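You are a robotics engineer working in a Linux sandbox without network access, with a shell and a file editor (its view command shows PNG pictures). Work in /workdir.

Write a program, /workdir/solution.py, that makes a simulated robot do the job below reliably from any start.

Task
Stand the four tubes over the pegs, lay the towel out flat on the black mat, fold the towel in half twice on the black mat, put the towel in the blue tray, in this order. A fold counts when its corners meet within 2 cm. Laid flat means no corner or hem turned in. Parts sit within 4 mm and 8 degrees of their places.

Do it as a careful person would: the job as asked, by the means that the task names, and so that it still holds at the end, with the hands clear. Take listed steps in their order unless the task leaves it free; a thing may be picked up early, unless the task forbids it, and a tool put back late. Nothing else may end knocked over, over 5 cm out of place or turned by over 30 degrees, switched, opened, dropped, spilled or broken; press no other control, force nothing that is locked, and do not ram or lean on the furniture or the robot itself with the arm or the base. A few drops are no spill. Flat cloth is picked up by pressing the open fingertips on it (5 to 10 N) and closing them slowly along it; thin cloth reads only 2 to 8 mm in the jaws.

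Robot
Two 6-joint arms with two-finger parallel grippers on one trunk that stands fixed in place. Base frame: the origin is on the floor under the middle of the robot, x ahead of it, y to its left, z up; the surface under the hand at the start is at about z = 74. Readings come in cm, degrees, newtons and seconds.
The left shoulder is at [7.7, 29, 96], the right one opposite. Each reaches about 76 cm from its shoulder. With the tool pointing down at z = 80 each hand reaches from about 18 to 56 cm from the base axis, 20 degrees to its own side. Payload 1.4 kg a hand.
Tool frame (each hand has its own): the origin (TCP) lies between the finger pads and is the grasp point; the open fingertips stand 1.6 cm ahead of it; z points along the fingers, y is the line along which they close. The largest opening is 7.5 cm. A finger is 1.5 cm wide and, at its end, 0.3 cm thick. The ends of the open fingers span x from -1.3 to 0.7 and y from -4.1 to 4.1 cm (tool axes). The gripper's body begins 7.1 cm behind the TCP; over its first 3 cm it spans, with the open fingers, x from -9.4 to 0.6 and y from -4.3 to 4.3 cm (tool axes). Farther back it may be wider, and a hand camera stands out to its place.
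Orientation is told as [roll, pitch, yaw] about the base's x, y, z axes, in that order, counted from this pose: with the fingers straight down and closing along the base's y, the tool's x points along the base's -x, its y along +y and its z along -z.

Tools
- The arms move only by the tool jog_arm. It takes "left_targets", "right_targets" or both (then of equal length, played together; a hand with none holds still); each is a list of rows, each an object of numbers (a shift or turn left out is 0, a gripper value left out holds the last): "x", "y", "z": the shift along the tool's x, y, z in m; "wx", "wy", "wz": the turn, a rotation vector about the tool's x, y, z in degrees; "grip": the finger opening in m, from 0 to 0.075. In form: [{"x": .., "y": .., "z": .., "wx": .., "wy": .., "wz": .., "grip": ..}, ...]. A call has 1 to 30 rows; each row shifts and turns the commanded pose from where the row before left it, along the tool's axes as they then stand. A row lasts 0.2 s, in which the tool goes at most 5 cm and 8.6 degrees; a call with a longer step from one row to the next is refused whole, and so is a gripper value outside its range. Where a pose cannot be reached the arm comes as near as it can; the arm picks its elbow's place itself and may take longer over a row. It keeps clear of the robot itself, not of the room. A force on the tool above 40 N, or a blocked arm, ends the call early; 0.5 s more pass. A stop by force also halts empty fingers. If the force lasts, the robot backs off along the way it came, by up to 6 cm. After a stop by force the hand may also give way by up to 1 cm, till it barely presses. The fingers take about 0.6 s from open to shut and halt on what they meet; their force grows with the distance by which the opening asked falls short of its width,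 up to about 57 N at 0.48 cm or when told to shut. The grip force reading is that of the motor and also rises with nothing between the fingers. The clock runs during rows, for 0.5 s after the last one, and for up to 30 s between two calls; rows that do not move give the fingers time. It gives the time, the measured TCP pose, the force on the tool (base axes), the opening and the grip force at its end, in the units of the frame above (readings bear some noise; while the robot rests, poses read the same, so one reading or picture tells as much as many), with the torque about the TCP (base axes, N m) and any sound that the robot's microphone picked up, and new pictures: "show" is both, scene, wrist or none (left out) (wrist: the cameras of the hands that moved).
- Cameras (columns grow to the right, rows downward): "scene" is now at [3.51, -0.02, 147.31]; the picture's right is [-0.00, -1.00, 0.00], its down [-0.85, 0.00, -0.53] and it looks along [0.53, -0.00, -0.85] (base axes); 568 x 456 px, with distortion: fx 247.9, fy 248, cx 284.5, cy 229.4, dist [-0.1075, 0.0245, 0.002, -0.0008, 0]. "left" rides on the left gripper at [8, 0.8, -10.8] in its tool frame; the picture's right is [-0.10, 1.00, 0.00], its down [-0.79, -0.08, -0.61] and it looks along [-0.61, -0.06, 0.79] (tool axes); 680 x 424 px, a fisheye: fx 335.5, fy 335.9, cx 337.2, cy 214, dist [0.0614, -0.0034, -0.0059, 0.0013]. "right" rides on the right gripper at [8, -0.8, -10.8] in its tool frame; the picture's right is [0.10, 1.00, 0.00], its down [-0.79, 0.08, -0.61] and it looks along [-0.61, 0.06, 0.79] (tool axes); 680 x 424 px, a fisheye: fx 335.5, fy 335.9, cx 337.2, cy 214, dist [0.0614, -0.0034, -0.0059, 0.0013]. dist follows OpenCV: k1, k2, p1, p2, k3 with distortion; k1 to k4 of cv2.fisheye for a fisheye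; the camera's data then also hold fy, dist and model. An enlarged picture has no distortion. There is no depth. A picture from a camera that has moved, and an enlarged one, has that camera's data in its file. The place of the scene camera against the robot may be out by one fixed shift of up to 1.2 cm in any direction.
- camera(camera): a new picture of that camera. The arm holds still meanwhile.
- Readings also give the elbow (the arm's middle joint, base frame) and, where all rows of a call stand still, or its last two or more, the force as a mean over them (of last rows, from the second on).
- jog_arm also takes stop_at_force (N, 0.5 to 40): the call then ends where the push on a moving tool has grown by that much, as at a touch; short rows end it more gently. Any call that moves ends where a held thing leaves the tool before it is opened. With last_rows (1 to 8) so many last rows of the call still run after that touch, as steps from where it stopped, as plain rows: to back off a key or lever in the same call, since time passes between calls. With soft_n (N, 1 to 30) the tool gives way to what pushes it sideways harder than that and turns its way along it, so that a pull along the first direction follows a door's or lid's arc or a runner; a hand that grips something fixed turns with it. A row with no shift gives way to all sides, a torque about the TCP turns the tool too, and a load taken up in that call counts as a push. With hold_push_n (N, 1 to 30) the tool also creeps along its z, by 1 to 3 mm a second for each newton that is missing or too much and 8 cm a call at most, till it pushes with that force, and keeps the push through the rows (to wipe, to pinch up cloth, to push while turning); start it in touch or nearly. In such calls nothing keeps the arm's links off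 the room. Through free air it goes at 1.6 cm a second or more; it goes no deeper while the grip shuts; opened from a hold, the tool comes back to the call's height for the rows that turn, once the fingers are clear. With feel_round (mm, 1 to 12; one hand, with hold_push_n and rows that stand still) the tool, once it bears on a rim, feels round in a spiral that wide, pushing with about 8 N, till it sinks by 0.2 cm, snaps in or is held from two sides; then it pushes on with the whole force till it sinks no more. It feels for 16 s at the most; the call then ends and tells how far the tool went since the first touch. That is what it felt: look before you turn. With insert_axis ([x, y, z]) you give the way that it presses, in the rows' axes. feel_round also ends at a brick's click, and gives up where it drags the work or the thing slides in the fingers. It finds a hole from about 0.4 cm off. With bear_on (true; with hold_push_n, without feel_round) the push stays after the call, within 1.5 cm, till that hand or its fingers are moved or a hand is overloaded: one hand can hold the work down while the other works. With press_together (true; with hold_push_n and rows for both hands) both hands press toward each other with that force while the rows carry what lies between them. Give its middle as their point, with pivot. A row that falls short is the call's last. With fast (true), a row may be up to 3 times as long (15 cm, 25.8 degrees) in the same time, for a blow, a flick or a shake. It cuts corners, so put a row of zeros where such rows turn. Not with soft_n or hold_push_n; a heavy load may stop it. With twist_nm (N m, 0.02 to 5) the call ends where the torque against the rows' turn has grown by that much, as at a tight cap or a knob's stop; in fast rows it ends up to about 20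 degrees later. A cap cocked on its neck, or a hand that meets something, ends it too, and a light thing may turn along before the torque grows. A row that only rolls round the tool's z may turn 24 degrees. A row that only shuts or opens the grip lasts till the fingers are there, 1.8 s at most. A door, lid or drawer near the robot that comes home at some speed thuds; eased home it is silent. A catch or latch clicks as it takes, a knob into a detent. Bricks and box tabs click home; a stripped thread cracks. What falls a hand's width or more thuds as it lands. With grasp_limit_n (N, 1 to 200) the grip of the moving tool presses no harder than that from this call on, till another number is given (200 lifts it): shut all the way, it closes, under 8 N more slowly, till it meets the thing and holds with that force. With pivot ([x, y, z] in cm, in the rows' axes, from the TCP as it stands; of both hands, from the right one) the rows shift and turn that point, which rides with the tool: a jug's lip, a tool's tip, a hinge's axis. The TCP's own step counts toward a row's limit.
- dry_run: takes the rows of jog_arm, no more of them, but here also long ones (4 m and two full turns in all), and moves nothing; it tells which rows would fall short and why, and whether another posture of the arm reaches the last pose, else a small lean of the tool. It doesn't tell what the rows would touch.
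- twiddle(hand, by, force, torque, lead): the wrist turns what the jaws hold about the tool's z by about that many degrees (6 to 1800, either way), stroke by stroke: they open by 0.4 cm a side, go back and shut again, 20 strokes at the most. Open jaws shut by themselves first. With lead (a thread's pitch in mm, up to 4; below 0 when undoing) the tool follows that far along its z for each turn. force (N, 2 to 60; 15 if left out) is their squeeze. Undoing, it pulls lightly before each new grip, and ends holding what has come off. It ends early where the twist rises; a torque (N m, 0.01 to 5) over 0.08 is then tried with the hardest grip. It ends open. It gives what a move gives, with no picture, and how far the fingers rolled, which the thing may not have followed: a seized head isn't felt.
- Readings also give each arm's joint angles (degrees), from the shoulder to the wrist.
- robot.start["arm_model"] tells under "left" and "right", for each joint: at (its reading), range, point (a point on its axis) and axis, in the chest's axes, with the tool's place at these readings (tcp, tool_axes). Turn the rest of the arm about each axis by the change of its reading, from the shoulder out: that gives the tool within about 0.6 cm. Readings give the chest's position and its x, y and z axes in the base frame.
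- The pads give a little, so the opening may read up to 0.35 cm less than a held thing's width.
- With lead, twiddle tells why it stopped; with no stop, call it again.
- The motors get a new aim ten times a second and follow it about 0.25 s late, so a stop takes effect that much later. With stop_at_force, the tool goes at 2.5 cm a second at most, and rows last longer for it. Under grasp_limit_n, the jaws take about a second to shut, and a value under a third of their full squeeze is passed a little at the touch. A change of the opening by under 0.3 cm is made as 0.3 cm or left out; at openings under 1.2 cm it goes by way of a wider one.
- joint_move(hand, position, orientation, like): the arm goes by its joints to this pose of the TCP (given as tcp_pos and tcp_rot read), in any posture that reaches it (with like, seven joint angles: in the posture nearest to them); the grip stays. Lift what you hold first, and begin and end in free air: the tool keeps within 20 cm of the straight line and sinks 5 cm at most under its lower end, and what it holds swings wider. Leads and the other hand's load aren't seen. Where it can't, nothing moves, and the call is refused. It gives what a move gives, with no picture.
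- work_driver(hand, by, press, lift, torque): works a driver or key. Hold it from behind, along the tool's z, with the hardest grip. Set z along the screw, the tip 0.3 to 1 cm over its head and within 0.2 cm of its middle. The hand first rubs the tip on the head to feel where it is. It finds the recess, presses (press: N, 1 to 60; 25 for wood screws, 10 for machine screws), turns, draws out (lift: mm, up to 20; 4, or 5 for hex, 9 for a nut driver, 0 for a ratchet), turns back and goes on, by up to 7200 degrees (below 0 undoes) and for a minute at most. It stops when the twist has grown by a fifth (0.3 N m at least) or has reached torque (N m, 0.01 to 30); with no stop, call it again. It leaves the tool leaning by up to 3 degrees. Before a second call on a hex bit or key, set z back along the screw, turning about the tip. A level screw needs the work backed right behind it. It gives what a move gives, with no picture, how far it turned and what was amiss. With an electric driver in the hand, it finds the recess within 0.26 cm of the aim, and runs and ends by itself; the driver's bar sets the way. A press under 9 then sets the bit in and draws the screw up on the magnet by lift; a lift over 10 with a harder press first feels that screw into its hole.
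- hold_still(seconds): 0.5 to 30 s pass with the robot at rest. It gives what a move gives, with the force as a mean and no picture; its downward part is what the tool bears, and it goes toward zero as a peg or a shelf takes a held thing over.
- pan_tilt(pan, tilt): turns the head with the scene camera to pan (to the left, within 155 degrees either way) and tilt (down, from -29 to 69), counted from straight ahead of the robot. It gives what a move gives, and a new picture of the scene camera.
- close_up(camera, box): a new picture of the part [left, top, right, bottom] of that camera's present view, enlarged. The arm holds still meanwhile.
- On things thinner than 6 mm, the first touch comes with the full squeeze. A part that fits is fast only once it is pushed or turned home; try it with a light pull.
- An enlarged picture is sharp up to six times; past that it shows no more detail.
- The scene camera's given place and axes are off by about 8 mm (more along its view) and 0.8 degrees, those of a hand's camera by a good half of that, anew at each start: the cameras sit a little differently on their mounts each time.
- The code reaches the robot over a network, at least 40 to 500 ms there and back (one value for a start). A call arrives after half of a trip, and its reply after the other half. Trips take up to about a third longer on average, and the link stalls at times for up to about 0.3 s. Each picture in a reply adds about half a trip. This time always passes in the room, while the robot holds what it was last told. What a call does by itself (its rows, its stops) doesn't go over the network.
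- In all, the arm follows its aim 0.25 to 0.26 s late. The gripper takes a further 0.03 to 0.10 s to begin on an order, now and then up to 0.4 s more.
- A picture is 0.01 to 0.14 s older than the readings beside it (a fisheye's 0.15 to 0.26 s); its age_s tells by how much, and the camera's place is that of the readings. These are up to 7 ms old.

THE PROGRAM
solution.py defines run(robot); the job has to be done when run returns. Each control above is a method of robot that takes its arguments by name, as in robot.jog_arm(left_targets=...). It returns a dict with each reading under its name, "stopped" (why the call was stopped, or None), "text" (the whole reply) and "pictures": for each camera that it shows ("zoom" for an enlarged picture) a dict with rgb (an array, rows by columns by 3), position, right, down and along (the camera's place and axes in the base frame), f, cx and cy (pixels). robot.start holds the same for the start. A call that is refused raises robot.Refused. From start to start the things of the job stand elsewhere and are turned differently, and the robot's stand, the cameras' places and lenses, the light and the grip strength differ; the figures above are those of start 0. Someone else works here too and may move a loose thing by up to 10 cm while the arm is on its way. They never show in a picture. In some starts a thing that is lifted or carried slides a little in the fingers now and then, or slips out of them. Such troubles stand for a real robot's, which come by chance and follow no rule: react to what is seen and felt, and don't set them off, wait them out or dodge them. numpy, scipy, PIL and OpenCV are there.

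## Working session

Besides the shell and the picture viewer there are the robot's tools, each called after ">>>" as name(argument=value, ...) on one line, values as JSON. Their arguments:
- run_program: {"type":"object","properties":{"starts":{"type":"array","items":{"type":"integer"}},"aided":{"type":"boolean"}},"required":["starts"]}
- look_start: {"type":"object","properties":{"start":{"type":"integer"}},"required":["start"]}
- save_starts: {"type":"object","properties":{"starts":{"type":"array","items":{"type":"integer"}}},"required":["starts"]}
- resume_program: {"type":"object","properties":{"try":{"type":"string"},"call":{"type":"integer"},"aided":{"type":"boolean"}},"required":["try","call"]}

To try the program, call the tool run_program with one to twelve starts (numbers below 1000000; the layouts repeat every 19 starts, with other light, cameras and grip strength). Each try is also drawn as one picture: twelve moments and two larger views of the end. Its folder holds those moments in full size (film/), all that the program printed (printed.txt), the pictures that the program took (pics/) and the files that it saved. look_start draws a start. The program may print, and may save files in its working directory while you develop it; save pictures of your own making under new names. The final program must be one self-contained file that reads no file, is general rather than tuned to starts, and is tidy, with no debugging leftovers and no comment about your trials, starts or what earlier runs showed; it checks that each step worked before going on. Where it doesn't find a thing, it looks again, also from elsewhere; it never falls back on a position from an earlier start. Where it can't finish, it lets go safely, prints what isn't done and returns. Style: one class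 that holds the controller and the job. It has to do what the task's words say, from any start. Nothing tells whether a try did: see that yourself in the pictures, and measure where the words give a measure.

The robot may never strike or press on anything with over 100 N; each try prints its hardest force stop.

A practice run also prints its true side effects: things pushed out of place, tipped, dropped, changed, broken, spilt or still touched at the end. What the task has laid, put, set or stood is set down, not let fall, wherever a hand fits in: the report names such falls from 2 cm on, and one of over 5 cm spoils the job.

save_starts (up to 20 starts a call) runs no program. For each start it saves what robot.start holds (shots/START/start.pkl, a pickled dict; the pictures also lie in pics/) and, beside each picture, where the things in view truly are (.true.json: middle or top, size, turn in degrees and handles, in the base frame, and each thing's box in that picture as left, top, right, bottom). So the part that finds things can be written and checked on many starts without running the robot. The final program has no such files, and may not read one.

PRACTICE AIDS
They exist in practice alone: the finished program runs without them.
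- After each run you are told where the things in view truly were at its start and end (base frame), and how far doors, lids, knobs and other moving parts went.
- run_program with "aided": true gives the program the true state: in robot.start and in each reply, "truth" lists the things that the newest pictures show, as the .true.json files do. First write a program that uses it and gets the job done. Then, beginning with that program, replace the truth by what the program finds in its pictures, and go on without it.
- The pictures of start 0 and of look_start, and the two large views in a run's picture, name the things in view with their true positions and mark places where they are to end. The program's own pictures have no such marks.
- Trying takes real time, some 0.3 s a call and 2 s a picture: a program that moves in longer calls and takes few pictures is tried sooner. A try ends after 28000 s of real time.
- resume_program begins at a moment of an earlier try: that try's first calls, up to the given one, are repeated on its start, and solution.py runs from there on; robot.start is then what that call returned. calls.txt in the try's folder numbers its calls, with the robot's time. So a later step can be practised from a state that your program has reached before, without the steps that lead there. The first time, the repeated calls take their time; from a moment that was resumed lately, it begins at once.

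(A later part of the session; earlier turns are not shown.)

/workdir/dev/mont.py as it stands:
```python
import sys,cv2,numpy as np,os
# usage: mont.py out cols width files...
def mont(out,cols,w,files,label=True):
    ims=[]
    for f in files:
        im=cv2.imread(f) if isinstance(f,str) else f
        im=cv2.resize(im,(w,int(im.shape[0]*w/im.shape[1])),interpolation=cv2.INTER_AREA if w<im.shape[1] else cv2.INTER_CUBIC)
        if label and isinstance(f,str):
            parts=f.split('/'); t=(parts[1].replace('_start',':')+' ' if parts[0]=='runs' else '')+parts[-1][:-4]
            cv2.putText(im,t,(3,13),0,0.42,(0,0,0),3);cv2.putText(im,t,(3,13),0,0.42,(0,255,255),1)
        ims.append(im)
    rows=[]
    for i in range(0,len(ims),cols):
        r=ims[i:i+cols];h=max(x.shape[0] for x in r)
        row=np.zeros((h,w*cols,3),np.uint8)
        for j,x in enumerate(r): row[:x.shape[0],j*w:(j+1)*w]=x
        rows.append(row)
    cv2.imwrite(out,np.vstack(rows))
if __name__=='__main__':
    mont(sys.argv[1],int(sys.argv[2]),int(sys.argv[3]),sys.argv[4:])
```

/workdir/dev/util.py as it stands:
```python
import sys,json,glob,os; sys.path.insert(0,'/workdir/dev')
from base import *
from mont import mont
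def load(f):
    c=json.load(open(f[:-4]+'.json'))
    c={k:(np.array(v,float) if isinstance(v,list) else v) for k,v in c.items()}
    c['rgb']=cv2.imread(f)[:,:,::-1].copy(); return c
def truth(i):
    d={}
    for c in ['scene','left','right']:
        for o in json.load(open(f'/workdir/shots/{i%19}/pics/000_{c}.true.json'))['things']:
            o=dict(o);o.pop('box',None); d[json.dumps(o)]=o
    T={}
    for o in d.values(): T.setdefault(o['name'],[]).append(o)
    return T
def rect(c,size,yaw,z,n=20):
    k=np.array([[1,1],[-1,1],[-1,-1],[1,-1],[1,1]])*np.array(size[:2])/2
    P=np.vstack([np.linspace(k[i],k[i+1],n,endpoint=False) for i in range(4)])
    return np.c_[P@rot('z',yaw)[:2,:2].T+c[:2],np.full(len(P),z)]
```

```bash
cd /workdir; mkdir -p src; cat > src/a_head.py <<'E'
"""Stand four tubes over the pegs, spread the towel, fold it twice and put it in the tray.

Lengths are in cm and angles in degrees.  A pose is (position, 3 x 3 axes) of a hand's TCP.
"""
import itertools

import cv2
import numpy as np
from scipy import ndimage
from scipy.optimize import least_squares
from scipy.spatial.transform import Rotation

HANDS = ("left", "right")
UP = np.array([0.0, 0.0, 1.0])
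FINGERS_DOWN = np.diag([-1.0, 1.0, -1.0])

# The arm, with the joints in the order: yaw, shoulder, elbow, wrist pitch, wrist side, roll.
ARM_BASE = {"left": np.array([6.0, 30.0, 96.0]), "right": np.array([6.0, -30.0, 96.0])}
SHOULDER, UPPER_ARM, FOREARM, WRIST, HAND = 2.0, 26.4, (24.5, 6.0), 7.4, (4.4, 16.63)
JOINT_LOW = np.array([-140.0, -88.0, 15.0, -88.0, -88.0, -118.0])
JOINT_HIGH = np.array([140.0, 118.0, 175.0, 88.0, 88.0, 118.0])
FRICTION = np.array([0.35, 1.3, 0.9, 0.75, 0.9, 0.8])  # how far a moving joint trails its aim
SAG = np.array([0.0, 0.2, 0.0, 0.1, 0.0, 0.0])
STIFFNESS = np.array([80.0, 80.0, 80.0, 40.0, 10.0, 10.0])  # N m / rad
FINGERTIP = np.array([0.0, 0.0, 1.6])
# What the hand hides of its own camera's picture, and how unsure the calibrated figures are.
OWN_HAND = np.array([[60, 424], [85, 310], [165, 200], [235, 148], [280, 148], [275, 315],
                     [395, 315], [395, 148], [450, 148], [520, 200], [600, 310], [620, 424]])
ARM_DOUBT = np.r_[2, 2, 2, 3, 3, 3, 0.5, 0.5, 0.4, 0.4, 0.4, 0.8, 0.8, 0.8, 0.3, 0.3, 0.3, 0.4, 0.4, 0.4]
SCENE_DOUBT = np.r_[1.0, 1.0, 1.2, 0.8, 0.8, 0.8]

TABLE_Z, MAT_Z = 74.0, 74.3


class Unfinished(Exception):
    """A step could not be done."""


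class Job:
    """The controller and the job."""

    def __init__(self, robot):
        self.robot = robot
        self.now = dict(robot.start)
        self.arm_error = {hand: np.zeros(len(ARM_DOUBT)) for hand in HANDS}
        self.scene_error = np.zeros(6)
        self.sightings = []
        self.mat = None  # x, y, yaw, half depth, half width
        self.sent, self.goal, self.lead = {}, {}, {}

E
cat > src/b_geom.py <<'E'
    # ------------------------------------------------------------------ geometry

    @staticmethod
    def turn(vector):
        """Rotation matrix of a rotation vector."""
        return cv2.Rodrigues(np.radians(np.asarray(vector, float)))[0]

    @staticmethod
    def turn_between(a, b):
        """Rotation vector, in the axes a, that leads from the axes a to the axes b."""
        return Rotation.from_matrix(a.T @ b).as_rotvec(degrees=True)

    @staticmethod
    def unit(v):
        v = np.asarray(v, float)
        return v / (np.linalg.norm(v, axis=-1, keepdims=True) + 1e-12)

    @staticmethod
    def heading(v):
        return float(np.degrees(np.arctan2(v[1], v[0])))

    @staticmethod
    def level(heading):
        """Level unit vector with this heading."""
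        return np.array([np.cos(np.radians(heading)), np.sin(np.radians(heading)), 0.0])

    def axes(self, heading=0.0, lean=0.0, side=0.0):
        """Tool axes: the fingers lean from straight down toward the heading, then to its left."""
        return (self.turn([0, 0, heading]) @ self.turn([0, -lean, 0])
                @ self.turn([side, 0, 0]) @ FINGERS_DOWN)

    def chain(self, hand, q):
        """Nominal pose at the joint angles q, and each joint's point and axis."""
        links = (([0, 0, 0], [0, 0, 1], q[0]), ([SHOULDER, 0, 0], [0, 1, 0], q[1]),
                 ([0, 0, UPPER_ARM], [0, 1, 0], q[2] - 90),
                 ([FOREARM[0], 0, FOREARM[1]], [0, 1, 0], q[3] - 90),
                 ([0, 0, -WRIST], [1, 0, 0], q[4]), ([0, 0, 0], [0, 0, -1], q[5]))
        p, frame, points, spins = ARM_BASE[hand], np.eye(3), [], []
        for offset, axis, angle in links:
            p = p + frame @ offset
            points.append(p)
            spins.append(frame @ axis)
            frame = frame @ self.turn(np.multiply(axis, angle))
        frame = frame @ FINGERS_DOWN
        return (p + frame @ [HAND[0], 0, HAND[1]], frame), np.array(points), np.array(spins)

    def solve(self, hand, pose):
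        """Nominal joint angles for a pose; out of reach the elbow comes out under its limit."""
        p, frame = pose
        w = p - frame @ [HAND[0], 0, HAND[1]] - ARM_BASE[hand]
        yaw = self.heading(w)
        frame = self.turn([0, 0, -yaw]) @ frame
        side, pitch = np.arcsin(np.clip(frame[1, 2], -1, 1)), np.arctan2(frame[0, 2], -frame[2, 2])
        r = np.hypot(w[0], w[1]) - SHOULDER - WRIST * np.sin(pitch)
        h = w[2] + WRIST * np.cos(pitch)
        fore = np.hypot(*FOREARM)
        c = (r * r + h * h - UPPER_ARM ** 2 - fore ** 2) / (2 * UPPER_ARM * fore)
        bend = np.arccos(np.clip(c, -1, 1))
        shoulder = np.arctan2(r, h) - np.arctan2(fore * np.sin(bend), UPPER_ARM + fore * np.cos(bend))
        elbow = bend + np.arctan2(FOREARM[1], FOREARM[0])
        shoulder, elbow, pitch, side = np.degrees([shoulder, elbow, pitch, side])
        roll = self.heading(self.axes(0, pitch, side).T @ frame[:, 0])
        beyond = 100 * max(c - 1, 0)
        return np.array([yaw, shoulder, elbow - beyond, 180 - pitch - shoulder - elbow, side, roll])

    @staticmethod
    def joint_errors(q, error):
        """True less read joint angles: fixed offsets, and the bending under the arm's weight."""
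        upper, fore = np.sin(np.radians(q[1])), np.sin(np.radians(q[1] + q[2] - 14))
        return error[:6] + [0, error[6] * (upper + fore), error[7] * fore, 0, 0, 0]

    def true_pose(self, hand, q, error=None):
        """Where the hand really is when its joints read q."""
        error = self.arm_error[hand] if error is None else error
        p, frame = self.chain(hand, q + self.joint_errors(q, error))[0]
        tilt = self.turn(error[11:14])
        return ARM_BASE[hand] + error[8:11] + tilt @ (p - ARM_BASE[hand]), tilt @ frame

    def joints_for(self, hand, pose):
        """The joint readings at which the hand really has this pose."""
        error = self.arm_error[hand]
        tilt = self.turn(error[11:14]).T
        q = self.solve(hand, (ARM_BASE[hand] + tilt @ (pose[0] - ARM_BASE[hand] - error[8:11]),
                              tilt @ pose[1]))
        return q - self.joint_errors(q, error)

    def room(self, hand, *poses):
        """How far the joints stay from their limits at these poses; below zero: out of reach."""
        q = np.array([self.joints_for(hand, pose) for pose in poses])
        return min((q - JOINT_LOW).min(), (JOINT_HIGH - q).min())

    def joints(self, hand):
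        q = np.delete(np.array(self.now[hand + "_joint angles"], float), 2) - [0, 0, 0, 0, 90, 0]
        return q * ([-1, 1, 1, 1, 1, -1] if hand == "left" else [1, 1, 1, 1, -1, 1])

    def pose(self, hand):
        return self.true_pose(hand, self.joints(hand))

    def aim(self, hand):
        """The pose that the hand was last sent to."""
        return self.true_pose(hand, self.goal[hand])

    def bearing(self, hand, point):
        return self.heading(point[:2] - ARM_BASE[hand][:2])

E
cat > src/c_motion.py <<'E'
    # -------------------------------------------------------------------- motion

    def call(self, tool, **arguments):
        reply = getattr(self.robot, tool)(**arguments)
        self.now.update(reply)
        return reply

    def swing(self, hand, pose):
        """Go to a pose in free air by the robot's own joint move, which also fixes its aim."""
        q = self.joints_for(hand, pose)
        p, frame = self.chain(hand, q)[0]
        angles = Rotation.from_matrix(frame @ FINGERS_DOWN).as_euler("xyz", degrees=True)
        reply = self.call("joint_move", hand=hand, position=p.tolist(), orientation=angles.tolist())
        self.sent[hand], self.goal[hand], self.lead[hand] = q, q, np.zeros(6)
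        if reply["stopped"]:
            self.halted(hand)

    def halted(self, hand):
        """After a stop the robot aims at the place where it stands."""
        self.sent[hand] = self.goal[hand] = self.joints(hand)
        self.lead[hand] = np.zeros(6)

    def send(self, aims, grips=None):
        """Play joint aims (hand: list) and openings (hand: list or number); False if stopped."""
        rows = {hand: [] for hand in aims}
        count = len(next(iter(aims.values())))
        for i in range(count):
            for parts in itertools.count(1):
                steps = {hand: self.rows_to(hand, aims[hand][i], parts) for hand in aims}
                if all(np.linalg.norm(s[:3]) < 0.0495 and np.linalg.norm(s[3:]) < 8.5
                       for hand in aims for s in steps[hand]):
                    break
            for hand in aims:
                rows[hand] += [dict(zip(("x", "y", "z", "wx", "wy", "wz"), s.tolist())) for s in steps[hand]]
                self.sent[hand] = aims[hand][i]
                if grips and hand in grips:
                    rows[hand][-1]["grip"] = float(np.broadcast_to(grips[hand], count)[i]) / 100
        for i in range(0, len(next(iter(rows.values()))), 30):
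            reply = self.call("jog_arm", **{hand + "_targets": rows[hand][i:i + 30] for hand in aims})
            if reply["stopped"]:
                for hand in aims:
                    self.halted(hand)
                return False
        return True

    def rows_to(self, hand, q, parts):
        poses = [self.chain(hand, between)[0] for between in np.linspace(self.sent[hand], q, parts + 1)]
        return [np.r_[a[1].T @ (b[0] - a[0]) / 100, self.turn_between(a[1], b[1])]
                for a, b in zip(poses, poses[1:])]

    def follow(self, paths, grips=None):
        """Follow paths of joint angles, each joint's aim leading it by its friction."""
        aims = {hand: [] for hand in paths}
        for hand, path in paths.items():
            for q in path:
                q = np.clip(q, JOINT_LOW + 1, JOINT_HIGH - 1)
                self.lead[hand] = np.clip(self.lead[hand] + 6 * (q - self.goal[hand]), -FRICTION, FRICTION)
                self.goal[hand] = q
                aims[hand].append(np.clip(q + self.lead[hand] - SAG, JOINT_LOW, JOINT_HIGH))
        return self.send(aims, grips)

    def line(self, a, b, count):
        turn = self.turn_between(a[1], b[1])
        return [(a[0] + (b[0] - a[0]) * s, a[1] @ self.turn(turn * s))
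                for s in np.arange(1, count + 1) / count]

    def glide(self, ways, step=3.5, grips=None):
        """Move hands together in straight lines through their lists of poses."""
        at = {hand: self.aim(hand) for hand in ways}
        paths = {hand: [] for hand in ways}
        for poses in zip(*ways.values()):
            to = dict(zip(ways, poses))
            count = int(np.ceil(max(max(np.linalg.norm(to[hand][0] - at[hand][0]) / step, 1e-3,
                                        np.linalg.norm(self.turn_between(at[hand][1], to[hand][1])) / 7.5)
                                    for hand in ways)))
            for hand in ways:
                paths[hand] += [self.joints_for(hand, pose) for pose in self.line(at[hand], to[hand], count)]
            at = to
        return self.follow(paths, grips)

    def move(self, hand, *poses, step=3.5, grip=None):
        return self.glide({hand: poses}, step, None if grip is None else {hand: grip})

    def sweep(self, poses, grip=None):
        """Move hands (hand: pose) through free air, evenly in their joints."""
        to = {hand: self.joints_for(hand, pose) for hand, pose in poses.items()}
        count = max(int(np.abs(to[hand] - self.goal[hand]).max() / 20) + 1 for hand in to)
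        paths = {hand: np.linspace(self.goal[hand], to[hand], count + 1)[1:] for hand in to}
        return self.follow(paths, None if grip is None else dict.fromkeys(to, grip))

    def settle(self, *hands, within=0.2, tries=4):
        """Nudge the joints that friction has left short, till the hands are where they were sent."""
        for _ in range(tries):
            aims = {}
            for hand in hands:
                (p, frame), (goal, goal_frame) = self.pose(hand), self.aim(hand)
                if max(np.linalg.norm(p - goal), np.linalg.norm(self.turn_between(frame, goal_frame)) / 6) < within:
                    continue
                short, lead = self.goal[hand] - self.joints(hand), self.lead[hand]
                pushing = short * lead > 0
                nudged = np.where(pushing, np.sign(short) * np.maximum(np.abs(lead + short), 0.8 * FRICTION),
                                  0.8 * FRICTION * np.sign(short))
                self.lead[hand] = np.clip(np.where(np.abs(short) > within / 2, nudged, lead),
                                          -2.5 * FRICTION, 2.5 * FRICTION)
                aims[hand] = [np.clip(self.goal[hand] + self.lead[hand] - SAG, JOINT_LOW, JOINT_HIGH)]
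            if not aims or not self.send(aims):
                return

    def pushing(self, hand, force):
        """The joint aim with which the hand, at its goal, pushes with a force (N) at the fingertips."""
        (p, frame), points, spins = self.chain(hand, self.goal[hand])
        torque = np.cross(spins, p + frame @ FINGERTIP - points) @ force / 100
        return self.goal[hand] + self.lead[hand] - SAG + np.degrees(torque / STIFFNESS)

    def grip(self, openings):
        """Open or shut fingers (hand: opening) while the hands stand."""
        return self.send({hand: [self.sent[hand]] for hand in openings}, openings)

    def parked(self, hand):
        return ARM_BASE[hand] + [11, -2 if hand == "left" else -3, 0], self.axes(0 if hand == "left" else -10)

    def park(self, *hands):
        self.sweep({hand: self.parked(hand) for hand in hands})

E
cat > src/d_cam.py <<'E'
    # ------------------------------------------------------------------- cameras

    def look(self, camera, box=None):
        """A new picture, whole or of a box, with the camera's calibrated place."""
        if box is None:
            picture = self.call("camera", camera=camera)["pictures"][camera]
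        else:
            picture = self.call("close_up", camera=camera, box=[int(v) for v in box])["pictures"]["zoom"]
        told = (np.array(picture["position"]), np.column_stack([picture[k] for k in ("right", "down", "along")]))
        view = dict(picture, camera=camera, told=told, joints=None if camera == "scene" else self.joints(camera))
        view["place"] = self.camera_place(view, self.scene_error if camera == "scene" else self.arm_error[camera])
        return view

    def camera_place(self, view, error):
        p, frame = view["told"]
        if view["camera"] != "scene":
            read, read_frame = self.chain(view["camera"], view["joints"])[0]
            true, true_frame = self.true_pose(view["camera"], view["joints"], error)
            shift = true_frame @ read_frame.T
            p, frame = true + shift @ (p - read), shift @ frame
        return p + frame @ error[-6:-3], frame @ self.turn(error[-3:])

    @staticmethod
    def project(view, points):
        """Pixels of points."""
        local = (np.asarray(points, float) - view["place"][0]) @ view["place"][1]
        x, y, z = np.moveaxis(local, -1, 0)
        k, model = view.get("dist"), view.get("model")
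        if model == "fisheye":
            r = np.hypot(x, y) + 1e-9
            angle = np.arctan2(r, z)
            scale = angle * np.polyval([*k[::-1], 1], angle ** 2) / r
            x, y = x * scale, y * scale
        else:
            x, y = x / np.maximum(z, 1e-3), y / np.maximum(z, 1e-3)
        if model == "radial":
            r2 = x * x + y * y
            scale = np.polyval([k[4], k[1], k[0], 1], r2)
            x, y = (x * scale + 2 * k[2] * x * y + k[3] * (r2 + 2 * x * x),
                    y * scale + k[2] * (r2 + 2 * y * y) + 2 * k[3] * x * y)
        return np.stack([view["cx"] + view["f"] * x, view["cy"] + view.get("fy", view["f"]) * y], -1)

    def rays(self, view, pixels):
        """Directions of pixels, in the camera's own axes."""
        flat = np.asarray(pixels, float).reshape(-1, 1, 2)
        matrix = np.array([[view["f"], 0, view["cx"]], [0, view.get("fy", view["f"]), view["cy"]], [0, 0, 1.0]])
        undo = cv2.fisheye.undistortPoints if view.get("model") == "fisheye" else cv2.undistortPoints
        xy = undo(flat, matrix, np.array(view.get("dist", np.zeros(5)), float)).reshape(np.shape(pixels))
        return self.unit(np.concatenate([xy, np.ones_like(xy[..., :1])], -1))

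    def at_height(self, view, pixels, z):
        """The points at the height z that pixels show."""
        p, frame = view["place"]
        d = self.rays(view, pixels) @ frame.T
        return p + d * ((z - p[2]) / np.minimum(d[..., 2], -1e-3))[..., None]

    def close_look(self, view, points):
        """An enlarged picture, from the camera of a whole view, that takes in the points."""
        height, width = view["rgb"].shape[:2]
        pixels = self.project(view, points)
        middle = (pixels.min(0) + pixels.max(0)) / 2
        half = np.maximum(np.ptp(pixels, axis=0) / 2, 30)
        low, high = np.maximum(middle - half, 0), np.minimum(middle + half, [width, height])
        return self.look(view["camera"], [*low, *high])

    @staticmethod
    def tints(rgb, blur=1.0):
        """Brightness, and the log ratios of green to red and of green to blue."""
        r, g, b = np.moveaxis(cv2.GaussianBlur(rgb.astype(np.float32), (0, 0), blur) + 4, -1, 0)
        return g, np.log(g / r), np.log(g / b)

    def table_and_grey(self, rgb):
        light, over_red, over_blue = self.tints(rgb)
        green = over_red + over_blue
        table = (green > 0.24) & (over_red > 0.07) & (over_blue > 0.02)
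        grey = (np.abs(green) < 0.16) & (np.abs(over_red - over_blue) < 0.3) & (light < 125)
        return ndimage.binary_opening(table), ndimage.binary_opening(grey)

    # --------------------------------------------------------------- calibration

    def mat_corners(self, mat=None, grow=0.0):
        x, y, yaw, depth, width = self.mat if mat is None else mat
        signs = np.array([[1, -1, 0], [1, 1, 0], [-1, 1, 0], [-1, -1, 0]])
        return [x, y, MAT_Z] + (signs * [depth + grow, width + grow, 0]) @ self.turn([0, 0, yaw]).T

    def find_mat(self, view):
        """The mat is the largest dark patch that the table's green surrounds."""
        table, grey = self.table_and_grey(view["rgb"])
        outline = np.zeros(table.shape, np.uint8)
        cv2.fillConvexPoly(outline, cv2.convexHull(np.argwhere(self.largest(table))[:, ::-1].copy()), 1)
        patch = self.largest(ndimage.binary_opening(grey & (outline > 0), iterations=4))
        if patch.sum() < 2000:
            return None
        points = self.at_height(view, np.argwhere(patch)[:, ::-1], MAT_Z)[:, :2].astype(np.float32)
        (x, y), size, yaw = cv2.minAreaRect(points)
        quarters = int(round(yaw / 90))
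        return np.array([x, y, yaw - 90 * quarters, *np.roll(size, quarters) / 2])

    @staticmethod
    def largest(mask):
        labels, count = ndimage.label(mask)
        return labels == 1 + np.argmax(np.bincount(labels.ravel())[1:]) if count else mask

    def mat_edges(self, view):
        """Rays to the mat's edges in a picture, as a list of (edge's number, rays)."""
        table, grey = self.table_and_grey(view["rgb"])
        near = (ndimage.binary_dilation(table, iterations=4) & ndimage.binary_dilation(grey, iterations=4)).astype(np.uint8)
        if view.get("model") == "fisheye":
            cv2.fillPoly(near, [OWN_HAND], 0)
        near[:3] = near[-3:] = near[:, :3] = near[:, -3:] = 0
        green = self.tints(view["rgb"])[0]
        slope = np.stack([cv2.Sobel(green, cv2.CV_32F, 1, 0), cv2.Sobel(green, cv2.CV_32F, 0, 1)], -1) / 8
        steep = np.linalg.norm(slope, axis=-1)
        rows, columns = np.nonzero(near & (steep > 2))
        if len(rows) < 50:
            return []
        pixels, out, here = np.c_[columns, rows], self.unit(slope[rows, columns]), steep[rows, columns]
        before, after = (ndimage.map_coordinates(steep, (pixels + s * out).T[::-1], order=1) for s in (-1, 1))
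        crest = (here > before) & (here >= after)
        pixels = (pixels + out * (0.5 * (before - after) / (before - 2 * here + after - 1e-6))[:, None])[crest]
        rays, outer = self.rays(view, pixels), self.rays(view, pixels + out[crest])
        corners = (self.mat_corners() - view["place"][0]) @ view["place"][1]
        inward = self.unit(np.cross(np.roll(corners, -1, 0), corners))
        within = (rays @ inward.T > -0.17).all(1)
        found, dice = [], np.random.default_rng(0)
        for edge, normal in enumerate(inward):
            mine = rays[within & (np.abs(rays @ normal) < 0.17) & (self.unit(outer - rays) @ normal < -0.85)]
            if len(mine) < 40:
                continue
            planes = self.unit(np.cross(*mine[dice.integers(len(mine), size=(2, 150))]))
            hits = (np.abs(planes @ mine.T) * view["f"] < 0.7) & (np.abs(planes @ normal) > 0.98)[:, None]
            mine = mine[hits[hits.sum(1).argmax()]]
            if len(mine) >= 40:
                _, along, plane = np.linalg.svd(mine, full_matrices=False)[2]
                ends = mine[np.argsort(mine @ along)[[len(mine) // 8, -len(mine) // 8]]]
                found.append((edge, ends - np.outer(ends @ plane, plane)))
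        return found

    def sight_mat(self, view):
        edges = self.mat_edges(view)
        self.sightings.append(({k: view[k] for k in ("camera", "told", "joints")}, edges))
        return len(edges)

    def adjust(self):
        """Fit the mat and the errors of arms and cameras to all sightings of the mat's edges."""
        size = len(ARM_DOUBT)
        doubt = np.r_[ARM_DOUBT, ARM_DOUBT, SCENE_DOUBT]

        def split(x):
            return {"left": x[:size], "right": x[size:2 * size], "scene": x[2 * size:-5]}, x[-5:]

        def misses(x):
            errors, mat = split(x)
            corners, out = self.mat_corners(mat), []
            for view, edges in self.sightings:
                p, frame = self.camera_place(view, errors[view["camera"]])
                normals = self.unit(np.cross(corners - p, np.roll(corners, -1, 0) - p)) @ frame
                noise = 0.0005 if view["camera"] == "scene" else 0.004
                out += [rays @ normals[edge] / noise for edge, rays in edges]
            out = np.concatenate(out)
            return np.r_[out / (1 + (out / 3) ** 2) ** 0.25, x[:-5] / doubt, (mat - self.mat) / 5]

        start = np.r_[self.arm_error["left"], self.arm_error["right"], self.scene_error, self.mat]
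        errors, self.mat = split(least_squares(misses, start, method="lm", ftol=1e-4).x)
        self.scene_error = errors.pop("scene")
        self.arm_error = errors

    def calibrate(self):
        """Show the mat to every camera from several postures and fit the robot's errors to it."""
        for hand in HANDS:
            self.swing(hand, self.parked(hand))
        for pan in (0, 10, -10):
            self.call("pan_tilt", pan=pan, tilt=58)
            self.call("hold_still", seconds=0.5)
            self.overview = self.look("scene")
            self.mat = self.find_mat(self.overview)
            if self.mat is not None:
                break
        else:
            raise Unfinished("the mat was not found")
        self.sight_mat(self.close_look(self.overview, self.mat_corners(grow=3)))
        for hand, side in zip(HANDS, (1, -1)):
            for dx, dy, z, heading, lean, tip in CALIBRATION:
                p = np.array([self.mat[0] + dx, self.mat[1] + side * dy, TABLE_Z + z])
                pose = p, self.axes(-side * heading, lean, -side * tip)
                if self.room(hand, pose) > 2:
                    self.sweep({hand: pose}, grip=7.5)
                    self.call("hold_still", seconds=0.5)
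                    self.sight_mat(self.look(hand))
            self.park(hand)
        self.adjust()
        self.overview["place"] = self.camera_place(self.overview, self.scene_error)

E
cat > dev/t_pick_cal.py <<'E'
# choose calibration poses by predicted variance
import sys; sys.path.insert(0,'dev')
from util import *
src=''.join(open(f'src/{f}.py').read() for f in ['a_head','b_geom','c_motion','d_cam']); exec(src)
class R_: start={}
j=Job(R_()); hand='right'; side=-1
c0=load('shots/0/pics/000_right.png')
MP=np.array([8,-.8,-10.8]);MR=np.array([[.1,.995,0],[-.79,.08,-.61],[-.61,.06,.79]]).T;u,_,v=np.linalg.svd(MR);MR=u@v
blk=np.zeros((424,680),np.uint8);cv2.fillPoly(blk,[OWN_HAND],1)
mats=[(48,-1.5),(43,-6.5),(38,3.5),(43,6.5),(48,1.5),(38,-3.5)]
def info(mat,c):
    dx,dy,z,heading,lean,tip=c; m=np.array([*mat,0,17.8,20.8])
    pose=np.array([mat[0]+dx,mat[1]+side*dy,74+z]),j.axes(-side*heading,lean,-side*tip)
    if j.room(hand,pose)<6 or (pose[0]+pose[1]@MP)[2]<89: return None
    q=j.solve(hand,pose); view=dict(c0,camera=hand,joints=q,told=(pose[0]+pose[1]@MP,pose[1]@MR)); view['place']=view['told']
    K=j.mat_corners(m); E=[]
    for e in range(4):
        P=np.linspace(K[e],K[(e+1)%4],60); uv=j.project(view,P).round().astype(int)
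        ok=(uv>15).all(1)&(uv<[665,409]).all(1); ok[ok]=blk[uv[ok,1],uv[ok,0]]==0
        L=np.linalg.norm(np.diff(uv,axis=0),axis=1)[ok[1:]&ok[:-1]].sum()
        if L>90:
            P=P[ok];E.append((e,j.unit((P[[len(P)//8,-len(P)//8]]-view['place'][0])@view['place'][1])))
    if len(E)<2: return None
    def f(x):
        p,F=j.camera_place(view,x[:20]);K=j.mat_corners(m*[1,1,1,1+x[20],1+x[20]]);N=j.unit(np.cross(K-p,np.roll(K,-1,0)-p))@F
        return np.concatenate([r@N[e]/0.004 for e,r in E])
    J=np.array([(f(d*1e-3)-f(d*0))/1e-3 for d in np.eye(21)]).T
    return J.T@J
rng=np.random.default_rng(0)
def tests(mat):
    out=[]
    while len(out)<25:
        p=np.array([mat[0]+rng.uniform(-14,14),mat[1]+rng.uniform(-30,12),77]);pose=p,j.axes(j.bearing(hand,p)+rng.uniform(-90,90),rng.uniform(-10,45),rng.uniform(-20,20))
        if j.room(hand,pose)<3: continue
        q=j.solve(hand,pose)
        def g(x):
            a=j.true_pose(hand,q,x[:20]);return np.r_[a[0]-x[20]*(p-[*mat,74.3]),j.turn_between(pose[1],a[1])*0.15]
        out.append(np.array([(g(d*1e-3)-g(d*0))/1e-3 for d in np.eye(21)]).T)
    G=np.vstack(out);return G.T@G/25
G=[tests(m) for m in mats]
C=[]
while len(C)<300:
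    c=(rng.integers(-22,8),rng.integers(-4,20),rng.choice([10,12,16,20]),rng.integers(-6,12)*10,rng.integers(-3,5)*10,rng.integers(-3,4)*10)
    I=[]
    for m in mats:
        i=info(m,c)
        if i is None: break
        I.append(i)
    else: C.append((c,np.array(I)))
P0=np.diag(1/np.r_[ARM_DOUBT,0.015]**2); P0[8,8]=P0[9,9]=P0[10,10]=1
def score(S):
    I=sum(C[k][1] for k in S)
    return np.sqrt(np.mean([np.trace(np.linalg.solve(P0+I[i],G[i])) for i in range(len(mats))]))
for n in (6,8,10):
    S=list(range(n))
    for it in range(3):
        for i in range(n):
            S[i]=min(range(len(C)),key=lambda k:score(S[:i]+[k]+S[i+1:])+(1 if k in S[:i]+S[i+1:] else 0))
    print(n,score(S),sorted([tuple(int(v) for v in C[k][0]) for k in S],key=lambda c:c[3]))
E
time python3 dev/t_pick_cal.py
```

```text
6 0.2355160511426211 [(-8, 6, 10, -50, 20, 30), (-2, 14, 10, -30, -30, 30), (6, 7, 10, 0, 20, 0), (-16, -2, 20, 30, 10, 0), (-22, 18, 12, 80, -20, -10), (3, 19, 12, 110, 20, -10)]
8 0.19713974815039254 [(-8, 6, 10, -50, 20, 30), (-5, 1, 10, -30, -20, 10), (-7, 12, 10, -20, -30, 10), (-19, 18, 20, -20, 10, 30), (6, 7, 10, 0, 20, 0), (-16, -2, 20, 30, 10, 0), (-17, 16, 12, 70, -20, -10), (3, 19, 12, 110, 20, -10)]
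10 0.17708364791675055 [(-8, 6, 10, -50, 20, 30), (-2, 14, 10, -30, -30, 30), (-5, 1, 10, -30, -20, 10), (-22, 19, 12, -20, 30, 20), (6, 7, 10, 0, 20, 0), (-16, -2, 20, 30, 10, 0), (-22, 18, 12, 80, -20, -10), (-8, -1, 10, 90, 30, -20), (7, 13, 10, 110, 0, -30), (3, 19, 12, 110, 20, -10)]
real	0m19.336s
user	0m19.368s
sys	0m0.072s
```

```bash
cd /workdir; python3 - <<'E'
s=open('src/a_head.py').read()
s=s.replace('''SCENE_DOUBT = np.r_[1.0, 1.0, 1.2, 0.8, 0.8, 0.8]
''','''SCENE_DOUBT = np.r_[1.0, 1.0, 1.2, 0.8, 0.8, 0.8]
# Postures over the mat for calibrating: ahead, outward, height; heading inward, lean, tip inward.
CALIBRATION = ((-19, 18, 20, -20, 10, 30), (-7, 12, 11, -20, -30, 10), (-5, 1, 11, -30, -20, 10),
               (-8, 6, 11, -50, 20, 30), (6, 7, 11, 0, 20, 0), (-16, -2, 20, 30, 10, 0),
               (3, 17, 14, 110, 20, -10), (-17, 16, 14, 70, -20, -10))
''')
open('src/a_head.py','w').write(s)
E
cat > dev/mixin.py <<'E'

import pickle, time, sys, os
np.set_printoptions(precision=2, suppress=True, linewidth=200)
class Dev(Job):
    def __init__(self, robot):
        super().__init__(robot); self.calls = 0; self.t0 = time.time(); self.logf = open('log.txt', 'w'); self.nview = 0
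        os.makedirs('v', exist_ok=True)
    def log(self, *a):
        print(f"[{self.calls} t={self.now.get('t')} rt={time.time()-self.t0:.0f}]", *a, file=self.logf, flush=True)
    def call(self, tool, **kw):
        r = super().call(tool, **kw); self.calls += 1
        known = ('left_', 'right_', 'chest', 'head pan', 'left joints', 'right joints')
        odd = {k: v for k, v in r.items() if not k.startswith(known) and k not in ('t', 'text', 'pictures', 'truth', 'taken', 'stops so far') and v}
        if odd: self.log('ODD', tool, odd)
        return r
    def look(self, camera, box=None):
        v = super().look(camera, box); self.nview += 1
        d = {k: x for k, x in v.items() if k != 'rgb'}; d['truth'] = self.now.get('truth'); d['mat'] = self.mat
        d['hands'] = {h: self.pose(h) for h in HANDS}; d['widths'] = {h: self.now.get(h + '_width') for h in HANDS}
        name = f'v/{self.calls:04d}_{camera}' + ('' if box is None else '_z')
        pickle.dump(d, open(name + '.pkl', 'wb')); cv2.imwrite(name + '.png', v['rgb'][:, :, ::-1]); v['name'] = name
        return v
    def say(self, h, tag=''):
        p, R = self.pose(h); g, G = self.aim(h)
        self.log(tag, h, 'p', p, 'tip', p + R @ FINGERTIP, 'err', p - g, 'dq', self.joints(h) - self.goal[h], 'F', np.array(self.now[h + '_contact_force']), 'w', self.now[h + '_width'], 'g', self.now[h + '_gripper_force'])
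    def save(self, name):
        d = {k: v for k, v in self.__dict__.items() if k not in ('robot', 'logf', 't0')}
        pickle.dump(d, open(f'state_{name}.pkl', 'wb')); self.log('SAVED', name)
    def restore(self, run, name):
        self.__dict__.update(pickle.load(open(f'/workdir/runs/{run}/state_{name}.pkl', 'rb')))
        self.now.update(self.robot.start)
    def truth(self, name):
        return [t for t in (self.now.get('truth') or []) if t['name'] == name]
E
cat > dev/build.sh <<'E'
#!/bin/bash
# usage: build.sh experiment.py
cd /workdir; cat src/*.py dev/mixin.py $1 > solution.py; python3 -m py_compile solution.py; rm -rf __pycache__
E
chmod +x dev/build.sh
cat > dev/e5.py <<'E'
def run(robot):
    j=Dev(robot); T=j.truth('black mat')[0]
    j.calibrate(); j.log('mat',j.mat,T); j.log([len(e) for v,e in j.sightings])
    for h in HANDS: j.log(h,j.arm_error[h])
    j.log(j.scene_error); j.save('cal')
    rng=np.random.default_rng(3)
    for h,s in (('left',1),('right',-1)):
        k=0
        while k<5:
            p=np.array([j.mat[0]+rng.uniform(-14,8),j.mat[1]+s*rng.uniform(-3,12),84])
            R=j.axes(j.bearing(h,p)+rng.uniform(-60,60),rng.uniform(0,25))
            if j.room(h,(p,R),(p-[0,0,9],R))<5: continue
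            k+=1
            j.sweep({h:(p,R)},grip=3); j.say(h,'sweep'); j.settle(h); j.say(h,'settle'); v=j.look(h)
            p=p-R@FINGERTIP; p[2]=MAT_Z+1.0-(R@FINGERTIP)[2]
            j.move(h,(p,R),step=2.5); j.say(h,' down'); j.settle(h); j.say(h,' settle'); v=j.look(h)
            j.move(h,(p-[0,0,1],R),step=1); j.say(h,' touch')
            for f in (3,6,10):
                j.send({h:[j.pushing(h,-f*UP)]*2}); j.say(h,f' push{f}')
            v=j.look(h)
            j.move(h,(p+[0,0,8],R)); j.say(h,' up')
        j.park(h)
E
dev/build.sh dev/e5.py
```

```text
(no output)
```

>>> run_program(starts=[1,3,6], aided=true)

```text
start 1: the program ran to its end; ended at 297 s after 235 calls; force stops 0; side effects: none; picture: runs/009_start1/film.png
truly, at the start (base frame, cm): peg drainer middle [68.2, -32.3, 76.5], turned -11.0 degrees; rinsed tube middle [46.2, -39.5, 77.3], turned 118.0 degrees; rinsed tube middle [52.4, -36.0, 77.3], turned 145.0 degrees; rinsed tube middle [30.0, -38.7, 77.3], turned -11.0 degrees; rinsed tube middle [38.3, -31.7, 77.3], turned 26.0 degrees; towel middle [61.9, 27.5, 75.9], its own corners [[57.2, 32.6, 77.2], [57.3, 18.4, 74.5], [70.6, 19.3, 74.5], [68.7, 36.3, 74.8]], 31% lying open; black mat top [43.0, -6.5, 74.3], turned -90.0 degrees; tray top [34.4, 28.4, 74.4], turned -92.0 degrees; blue tray middle [34.4, 28.4, 75.1], turned -92.0 degrees; low tub middle [62.4, 27.4, 76.0], turned -85.0 degrees
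truly, at the end (base frame, cm): peg drainer middle [68.2, -32.3, 76.5], turned -11.0 degrees; rinsed tube middle [46.2, -39.5, 77.3], turned 118.0 degrees; rinsed tube middle [52.4, -36.0, 77.3], turned 145.0 degrees; rinsed tube middle [30.0, -38.7, 77.3], turned -11.0 degrees; rinsed tube middle [38.3, -31.7, 77.3], turned 26.0 degrees; towel middle [61.9, 27.5, 75.9], its own corners [[57.2, 32.6, 77.2], [57.3, 18.4, 74.5], [70.6, 19.3, 74.5], [68.7, 36.3, 74.8]], 31% lying open; black mat top [43.0, -6.5, 74.3], turned -90.0 degrees; tray top [34.4, 28.4, 74.4], turned -92.0 degrees; blue tray middle [34.4, 28.4, 75.1], turned -92.0 degrees

start 3: the program ran to its end; ended at 303 s after 209 calls; force stops 0; side effects: none; picture: runs/009_start3/film.png
truly, at the start (base frame, cm): peg drainer middle [62.3, -29.4, 76.5], turned 109.0 degrees; rinsed tube middle [26.5, -30.2, 77.3], turned -111.0 degrees; rinsed tube middle [50.4, -34.0, 77.3], turned -137.0 degrees; rinsed tube middle [28.7, -37.2, 77.3], turned -163.0 degrees; rinsed tube middle [37.0, -30.3, 77.3], turned -27.0 degrees; towel middle [59.8, 31.7, 75.9], its own corners [[55.1, 36.9, 77.2], [55.0, 22.7, 74.5], [68.4, 23.4, 74.5], [66.7, 40.4, 74.8]], 31% lying open; black mat top [43.0, -1.5, 74.3], turned -90.0 degrees; tray top [35.1, 34.4, 74.4], turned -94.0 degrees; blue tray middle [35.1, 34.4, 75.1], turned -94.0 degrees; low tub middle [60.2, 31.6, 76.0], turned -86.0 degrees
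truly, at the end (base frame, cm): peg drainer middle [62.3, -29.4, 76.5], turned 109.0 degrees; rinsed tube middle [26.5, -30.2, 77.3], turned -111.0 degrees; rinsed tube middle [50.4, -34.0, 77.3], turned -137.0 degrees; rinsed tube middle [28.7, -37.2, 77.3], turned -163.0 degrees; rinsed tube middle [37.0, -30.3, 77.3], turned -27.0 degrees; towel middle [59.8, 31.7, 75.9], its own corners [[55.1, 36.9, 77.2], [55.0, 22.7, 74.5], [68.4, 23.4, 74.5], [66.7, 40.4, 74.8]], 31% lying open; black mat top [43.0, -1.5, 74.3], turned -90.0 degrees; tray top [35.1, 34.4, 74.4], turned -94.0 degrees; blue tray middle [35.1, 34.4, 75.1], turned -94.0 degrees

start 6: the program ran to its end; ended at 196 s after 198 calls; force stops 0; side effects: none; picture: runs/009_start6/film.png
truly, at the start (base frame, cm): peg drainer middle [62.3, -33.4, 76.5], turned 22.0 degrees; rinsed tube middle [40.8, -29.6, 77.3], turned 3.0 degrees; rinsed tube middle [49.6, -30.5, 77.3], turned 83.0 degrees; rinsed tube middle [30.8, -29.5, 77.3], turned -57.0 degrees; rinsed tube middle [38.0, -39.5, 77.3], turned 110.0 degrees; towel middle [61.9, 34.8, 75.9], its own corners [[56.7, 39.5, 77.2], [58.1, 25.3, 74.5], [71.3, 27.4, 74.5], [67.9, 44.1, 74.8]], 31% lying open; black mat top [48.0, -1.5, 74.3], turned -90.0 degrees; tray top [40.2, 32.9, 74.4], turned -90.0 degrees; blue tray middle [40.2, 32.9, 75.1], turned -90.0 degrees
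truly, at the end (base frame, cm): peg drainer middle [62.3, -33.4, 76.5], turned 22.0 degrees; rinsed tube middle [40.8, -29.6, 77.3], turned 3.0 degrees; rinsed tube middle [49.6, -30.5, 77.3], turned 83.0 degrees; rinsed tube middle [30.8, -29.5, 77.3], turned -57.0 degrees; rinsed tube middle [38.0, -39.5, 77.3], turned 110.0 degrees; towel middle [61.9, 34.8, 75.9], its own corners [[56.7, 39.5, 77.2], [58.1, 25.3, 74.5], [71.3, 27.4, 74.5], [67.9, 44.1, 74.8]], 31% lying open; black mat top [48.0, -1.5, 74.3], turned -90.0 degrees; tray top [40.2, 32.9, 74.4], turned -90.0 degrees; blue tray middle [40.2, 32.9, 75.1], turned -90.0 degrees
```

```bash
cd /workdir; for s in 1 3 6; do head -6 runs/009_start$s/log.txt | cut -c1-220; done; grep -h ODD runs/009_*/log.txt | cut -c1-300 | head -5; sed -n 7,42p runs/009_start3/log.txt | sed 's/ p \[[^]]*\]//' | cut -c1-170
```

```text
[32 t=46.0 rt=37] ODD jog_arm {'right hand out of reach, approached as far as the arm can': "row 4 (row 4: the arm would meet the robot's body; short by 1.7 cm and 5.0 degrees)"}
[56 t=82.2 rt=72] mat [42.15 -5.61  1.47 18.6  20.72] {'name': 'black mat', 'top': [43.0, -6.5, 74.3], 'size': [41.6, 35.6], 'yaw': -90.0}
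[56 t=82.2 rt=72] [4, 4, 4, 4, 4, 3, 4, 3, 3, 4, 3, 2, 3, 3, 3, 3, 3]
[56 t=82.2 rt=72] left [ 2.07  1.47  0.62  3.03 -1.34  0.43  0.05 -0.13 -0.36 -0.62  0.39  0.45 -0.79  0.33 -0.18 -0.12  0.54 -0.76  0.01  0.12]
[56 t=82.2 rt=72] right [ 1.   -1.07  0.74 -1.73  0.89  1.07 -0.03  0.26 -0.81  0.31  0.21 -0.85  0.07  0.16  0.32 -0.26 -0.59 -0.43  0.01 -0.12]
[56 t=82.2 rt=72] [-1.86 -6.47  5.   -3.19  0.3  -0.69]
[56 t=92.8 rt=80] mat [43.11 -2.48 -2.02 18.48 20.98] {'name': 'black mat', 'top': [43.0, -1.5, 74.3], 'size': [41.6, 35.6], 'yaw': -90.0}
[56 t=92.8 rt=80] [4, 3, 3, 3, 3, 3, 4, 4, 2, 3, 3, 3, 2, 3, 4, 4, 2]
[56 t=92.8 rt=80] left [-0.93 -1.14  1.72 -6.26 -1.26 -0.01  0.55 -0.27 -0.99 -0.29  0.65  0.26  0.   -0.15  0.34  0.35 -0.63 -0.66 -0.28 -0.39]
[56 t=92.8 rt=80] right [-0.89  0.68 -0.81  2.97 -1.99  5.04 -0.14  0.05  0.01  0.3  -0.24 -1.06 -0.84 -0.14  0.03 -0.33 -1.18 -0.43  0.11  0.19]
[56 t=92.8 rt=80] [ 0.07 -5.98  2.92 -3.02  0.4   1.83]
[56 t=92.8 rt=80] SAVED cal
[50 t=61.2 rt=54] mat [48.56 -1.25  0.09 18.08 21.05] {'name': 'black mat', 'top': [48.0, -1.5, 74.3], 'size': [41.6, 35.6], 'yaw': -90.0}
[50 t=61.2 rt=54] [4, 4, 3, 3, 3, 4, 4, 3, 4, 3, 2, 3, 4, 4, 3]
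[50 t=61.2 rt=54] left [-0.45  0.48  0.57 -1.65  1.36  5.    0.08 -0.33  0.06 -0.21 -0.14  0.15 -0.64 -0.07 -0.24  0.36  0.4  -0.4  -0.04  0.21]
[50 t=61.2 rt=54] right [ 1.09 -0.17  0.04 -1.51 -3.16  0.22  0.15 -0.23 -0.05  0.23 -0.11 -0.04 -0.16  0.17 -0.18  0.11 -0.5   0.01  0.03  0.12]
[50 t=61.2 rt=54] [ 0.09  0.49  1.04 -0.33  0.1  -0.23]
[50 t=61.2 rt=54] SAVED cal
[32 t=46.0 rt=37] ODD jog_arm {'right hand out of reach, approached as far as the arm can': "row 4 (row 4: the arm would meet the robot's body; short by 1.7 cm and 5.0 degrees)"}
[69 t=102.8 rt=87] ODD jog_arm {'left hand out of reach, approached as far as the arm can': "row 1 (row 1: the arm would meet the robot's body; short by 0.6 cm and 1.0 degrees)"}
[70 t=103.9 rt=87] ODD jog_arm {'left hand out of reach, approached as far as the arm can': "row 1 (row 1: the arm would meet the robot's body; short by 1.5 cm and 2.0 degrees)"}
[151 t=199.2 rt=174] ODD jog_arm {'right hand out of reach, approached as far as the arm can': "row 4 (row 4: the arm would meet the robot's body; short by 0.6 cm and 0.0 degrees)"}
[152 t=200.3 rt=175] ODD jog_arm {'right hand out of reach, approached as far as the arm can': "row 1 (row 1: the arm would meet the robot's body; short by 1.5 cm and 2.0 degrees)"}
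[57 t=99.8 rt=85] sweep left tip [30.72 -1.82 82.21] err [-0.64  0.2  -0.23] dq [-0.45  0.22  0.14  0.96 -0.23  0.29] F [-5.9  7.7 -1. ] w 3.0 g 0.1
[59 t=102.3 rt=86] settle left tip [31.46 -2.13 82.37] err [ 0.07 -0.1  -0.08] dq [-0.05  0.22 -0.16 -0.14  0.17 -0.31] F [ 3.9 -7.2 -1.4] w 3.0 g 0.1
[61 t=104.7 rt=89]  down left tip [30.52 -1.54 75.08] err [-0.44  0.35 -0.2 ] dq [-0.2   0.51 -0.47  1.65  0.09 -0.16] F [ 2.3 -0.8  3.9] w 3.0 g 0.0
[64 t=108.4 rt=91]  settle left tip [30.94 -1.97 75.31] err [-0.05 -0.05  0.02] dq [-0.1  -0.09  0.13 -0.15 -0.01  0.04] F [ 1.1 -1.7 -5.2] w 3.0 g 0.0
[66 t=110.4 rt=93]  touch left tip [30.93 -2.01 74.63] err [-0.07 -0.08  0.33] dq [-0.2  -0.55  0.08  0.26  0.09  0.14] F [ 0.5 -0.6  6.7] w 3.0 g 0.1
[67 t=111.8 rt=94]  push3 left tip [30.88 -2.06 74.63] err [-0.12 -0.13  0.33] dq [-0.3  -0.55  0.08  0.26  0.09  0.14] F [-1.   1.9 10.3] w 3.0 g 0.1
[68 t=113.4 rt=96]  push6 left tip [30.9  -1.98 74.63] err [-0.09 -0.05  0.33] dq [-0.2  -0.55  0.08  0.36  0.09  0.14] F [-1.4  0.7 12.3] w 3.0 g 0.2
[69 t=114.9 rt=97]  push10 left tip [30.9  -1.98 74.63] err [-0.09 -0.05  0.33] dq [-0.2  -0.55  0.08  0.36  0.09  0.14] F [ 0.1  1.8 16.5] w 3.0 g 0.1
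[71 t=117.5 rt=99]  up left tip [31.36 -2.44 83.67] err [ 0.33 -0.46  0.36] dq [-0.03 -0.99  0.89 -2.14 -0.1   0.3 ] F [-0.2  1.4 -4. ] w 3.0 g 0.0
[72 t=119.7 rt=101] sweep left tip [31.1   0.76 82.42] err [-0.16 -0.17  0.02] dq [-0.26 -0.25  0.33 -0.39  0.26 -1.7 ] F [-8.6  6.6 -0.5] w 3.0 g 0.1
[73 t=121.0 rt=102] settle left tip [31.18  1.05 82.46] err [-0.06  0.12  0.06] dq [ 0.14 -0.15  0.13  0.21 -0.44  0.9 ] F [-7.8  8.4 -0.6] w 3.0 g 0.0
[75 t=123.4 rt=105]  down left tip [30.77  1.43 75.43] err [-0.38  0.39  0.14] dq [ 0.06 -0.16  0.1   1.28 -0.44  0.92] F [ 0.3 -1.6  3.5] w 3.0 g 0.0
[77 t=125.9 rt=107]  settle left tip [31.28  0.99 75.22] err [ 0.09 -0.03 -0.08] dq [ 0.06 -0.06  0.3  -0.62  0.06 -0.08] F [-4.3  4.1  0.5] w 3.0 g 0.1
[79 t=127.9 rt=109]  touch left tip [31.14  1.14 74.48] err [-0.04  0.11  0.18] dq [ 0.06 -0.33  0.15  0.31  0.06 -0.18] F [ 0.2 -1.4  2.3] w 3.0 g 0.0
[80 t=129.4 rt=110]  push3 left tip [31.18  1.09 74.43] err [0.   0.07 0.14] dq [ 0.06 -0.33  0.25  0.01  0.06 -0.18] F [ 0.6 -0.9  8.3] w 3.0 g 0.1
[81 t=130.8 rt=111]  push6 left tip [31.21  1.06 74.5 ] err [0.02 0.04 0.2 ] dq [ 0.06 -0.43  0.25  0.01  0.06 -0.18] F [ 2.3 -2.7 10.4] w 3.0 g 0.0
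[82 t=132.3 rt=112]  push10 left tip [31.16  1.12 74.47] err [-0.02  0.09  0.17] dq [ 0.06 -0.43  0.35  0.01  0.06 -0.18] F [ 1.9 -3.4 13.9] w 3.0 g 0.1
[84 t=135.1 rt=114]  up left tip [31.78  0.58 83.36] err [ 0.56 -0.41  0.06] dq [ 0.23 -0.2   0.01 -1.52 -0.04 -0.01] F [-0.9  1.2 -3.6] w 3.0 g 0.0
[85 t=136.9 rt=116] sweep left tip [45.95 -4.14 82.55] err [ 0.44 -0.07  0.11] dq [ 0.21 -0.33  0.46 -1.21  0.3  -0.69] F [-11.8   9.   -0.6] w 3.0 g 0.1
[89 t=141.9 rt=119] settle left tip [45.53 -4.24 82.84] err [ 0.04 -0.17  0.4 ] dq [-0.09 -0.23 -0.44  0.19  0.   -0.29] F [ 9.3 -6.7 -1.2] w 3.0 g 0.1
[91 t=144.3 rt=122]  down left tip [44.   -2.86 75.04] err [-1.2   0.85 -0.24] dq [-0.16 -0.12  0.76  2.58  0.22 -0.56] F [-3.9  2.5  7.8] w 3.0 g 0.1
[93 t=146.8 rt=124]  settle left tip [45.36 -3.81 75.13] err [ 0.08 -0.04 -0.17] dq [ 0.04  0.18  0.06 -0.42 -0.08  0.14] F [-4.4  2.9 -3.6] w 3.0 g 0.1
[95 t=148.9 rt=127]  touch left tip [45.16 -3.72 74.64] err [-0.1   0.05  0.35] dq [-0.05 -0.39 -0.05  0.66  0.02  0.25] F [-3.9  2.8  2.9] w 3.0 g 0.0
[96 t=150.4 rt=127]  push3 left tip [45.26 -3.67 74.31] err [-0.01  0.09  0.01] dq [ 0.05 -0.09  0.15  0.06  0.02  0.25] F [-3.5  3.   6.1] w 3.0 g 0.1
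[97 t=151.8 rt=128]  push6 left tip [45.18 -3.73 74.35] err [-0.09  0.04  0.05] dq [-0.05 -0.39  0.65 -0.24  0.02  0.25] F [-0.7 -0.2  8.9] w 3.0 g 0.0
[98 t=153.3 rt=130]  push10 left tip [45.11 -3.67 74.31] err [-0.16  0.1   0.01] dq [-0.05 -0.49  0.95 -0.34  0.02  0.25] F [ 1.4 -1.2 14.4] w 3.0 g 0.1
[100 t=156.0 rt=132]  up left tip [46.02 -4.22 84.09] err [ 0.7  -0.4   0.77] dq [ 0.21 -1.28  0.9  -2.1  -0.28  0.41] F [-0.1 -1.3 -1.6] w 3.0 g 0.1
[101 t=158.7 rt=134] sweep left tip [38.6   3.78 82.15] err [-0.57  0.55 -0.36] dq [ 0.15  0.41 -0.17  1.82 -0.47  1.19] F [ 6.3 -4.  -1.3] w 3.0 g 0.0
[105 t=163.6 rt=137] settle left tip [39.24  3.19 82.62] err [ 0.02 -0.02  0.09] dq [ 0.05  0.01 -0.27  0.32 -0.17  0.19] F [ 0.3 -0.5  2.5] w 3.0 g 0.1
[107 t=165.9 rt=140]  down left tip [38.02  3.89 75.05] err [-0.52  0.54 -0.23] dq [ 0.14  0.08  0.13  1.48 -0.14  0.15] F [ 2.3 -0.1  2.9] w 3.0 g 0.0
[109 t=168.4 rt=142]  settle left tip [38.6   3.25 75.16] err [ 0.02 -0.07 -0.14] dq [ 0.04  0.18  0.13 -0.52 -0.24  0.05] F [ 0.4  1.8 -3.4] w 3.0 g 0.1
[111 t=170.3 rt=145]  touch left tip [38.63  3.26 74.73] err [ 0.04 -0.06  0.43] dq [-0.06 -0.8   0.33 -0.04  0.05  0.06] F [ 0.5 -1.6  4.3] w 3.0 g 0.0
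[112 t=171.8 rt=146]  push3 left tip [38.6   3.28 74.66] err [ 0.01 -0.04  0.36] dq [-0.06 -0.7   0.33 -0.04  0.05  0.06] F [-1.5  1.   9.4] w 3.0 g 0.1
[113 t=173.2 rt=147]  push6 left tip [38.57  3.31 74.65] err [-0.02 -0.01  0.35] dq [-0.06 -0.7   0.33  0.06  0.05  0.06] F [-2.2  1.6 11.1] w 3.0 g 0.0
[114 t=174.7 rt=148]  push10 left tip [38.51  3.36 74.61] err [-0.09  0.03  0.31] dq [-0.16 -0.7   0.43  0.06  0.25  0.16] F [-2.6  1.8 16.4] w 3.0 g 0.1
[116 t=177.3 rt=151]  up left tip [39.28  2.81 83.86] err [ 0.65 -0.48  0.53] dq [-0.   -0.68  0.31 -2.07  0.17  0.12] F [-0.3  1.1 -3.8] w 3.0 g 0.0
```

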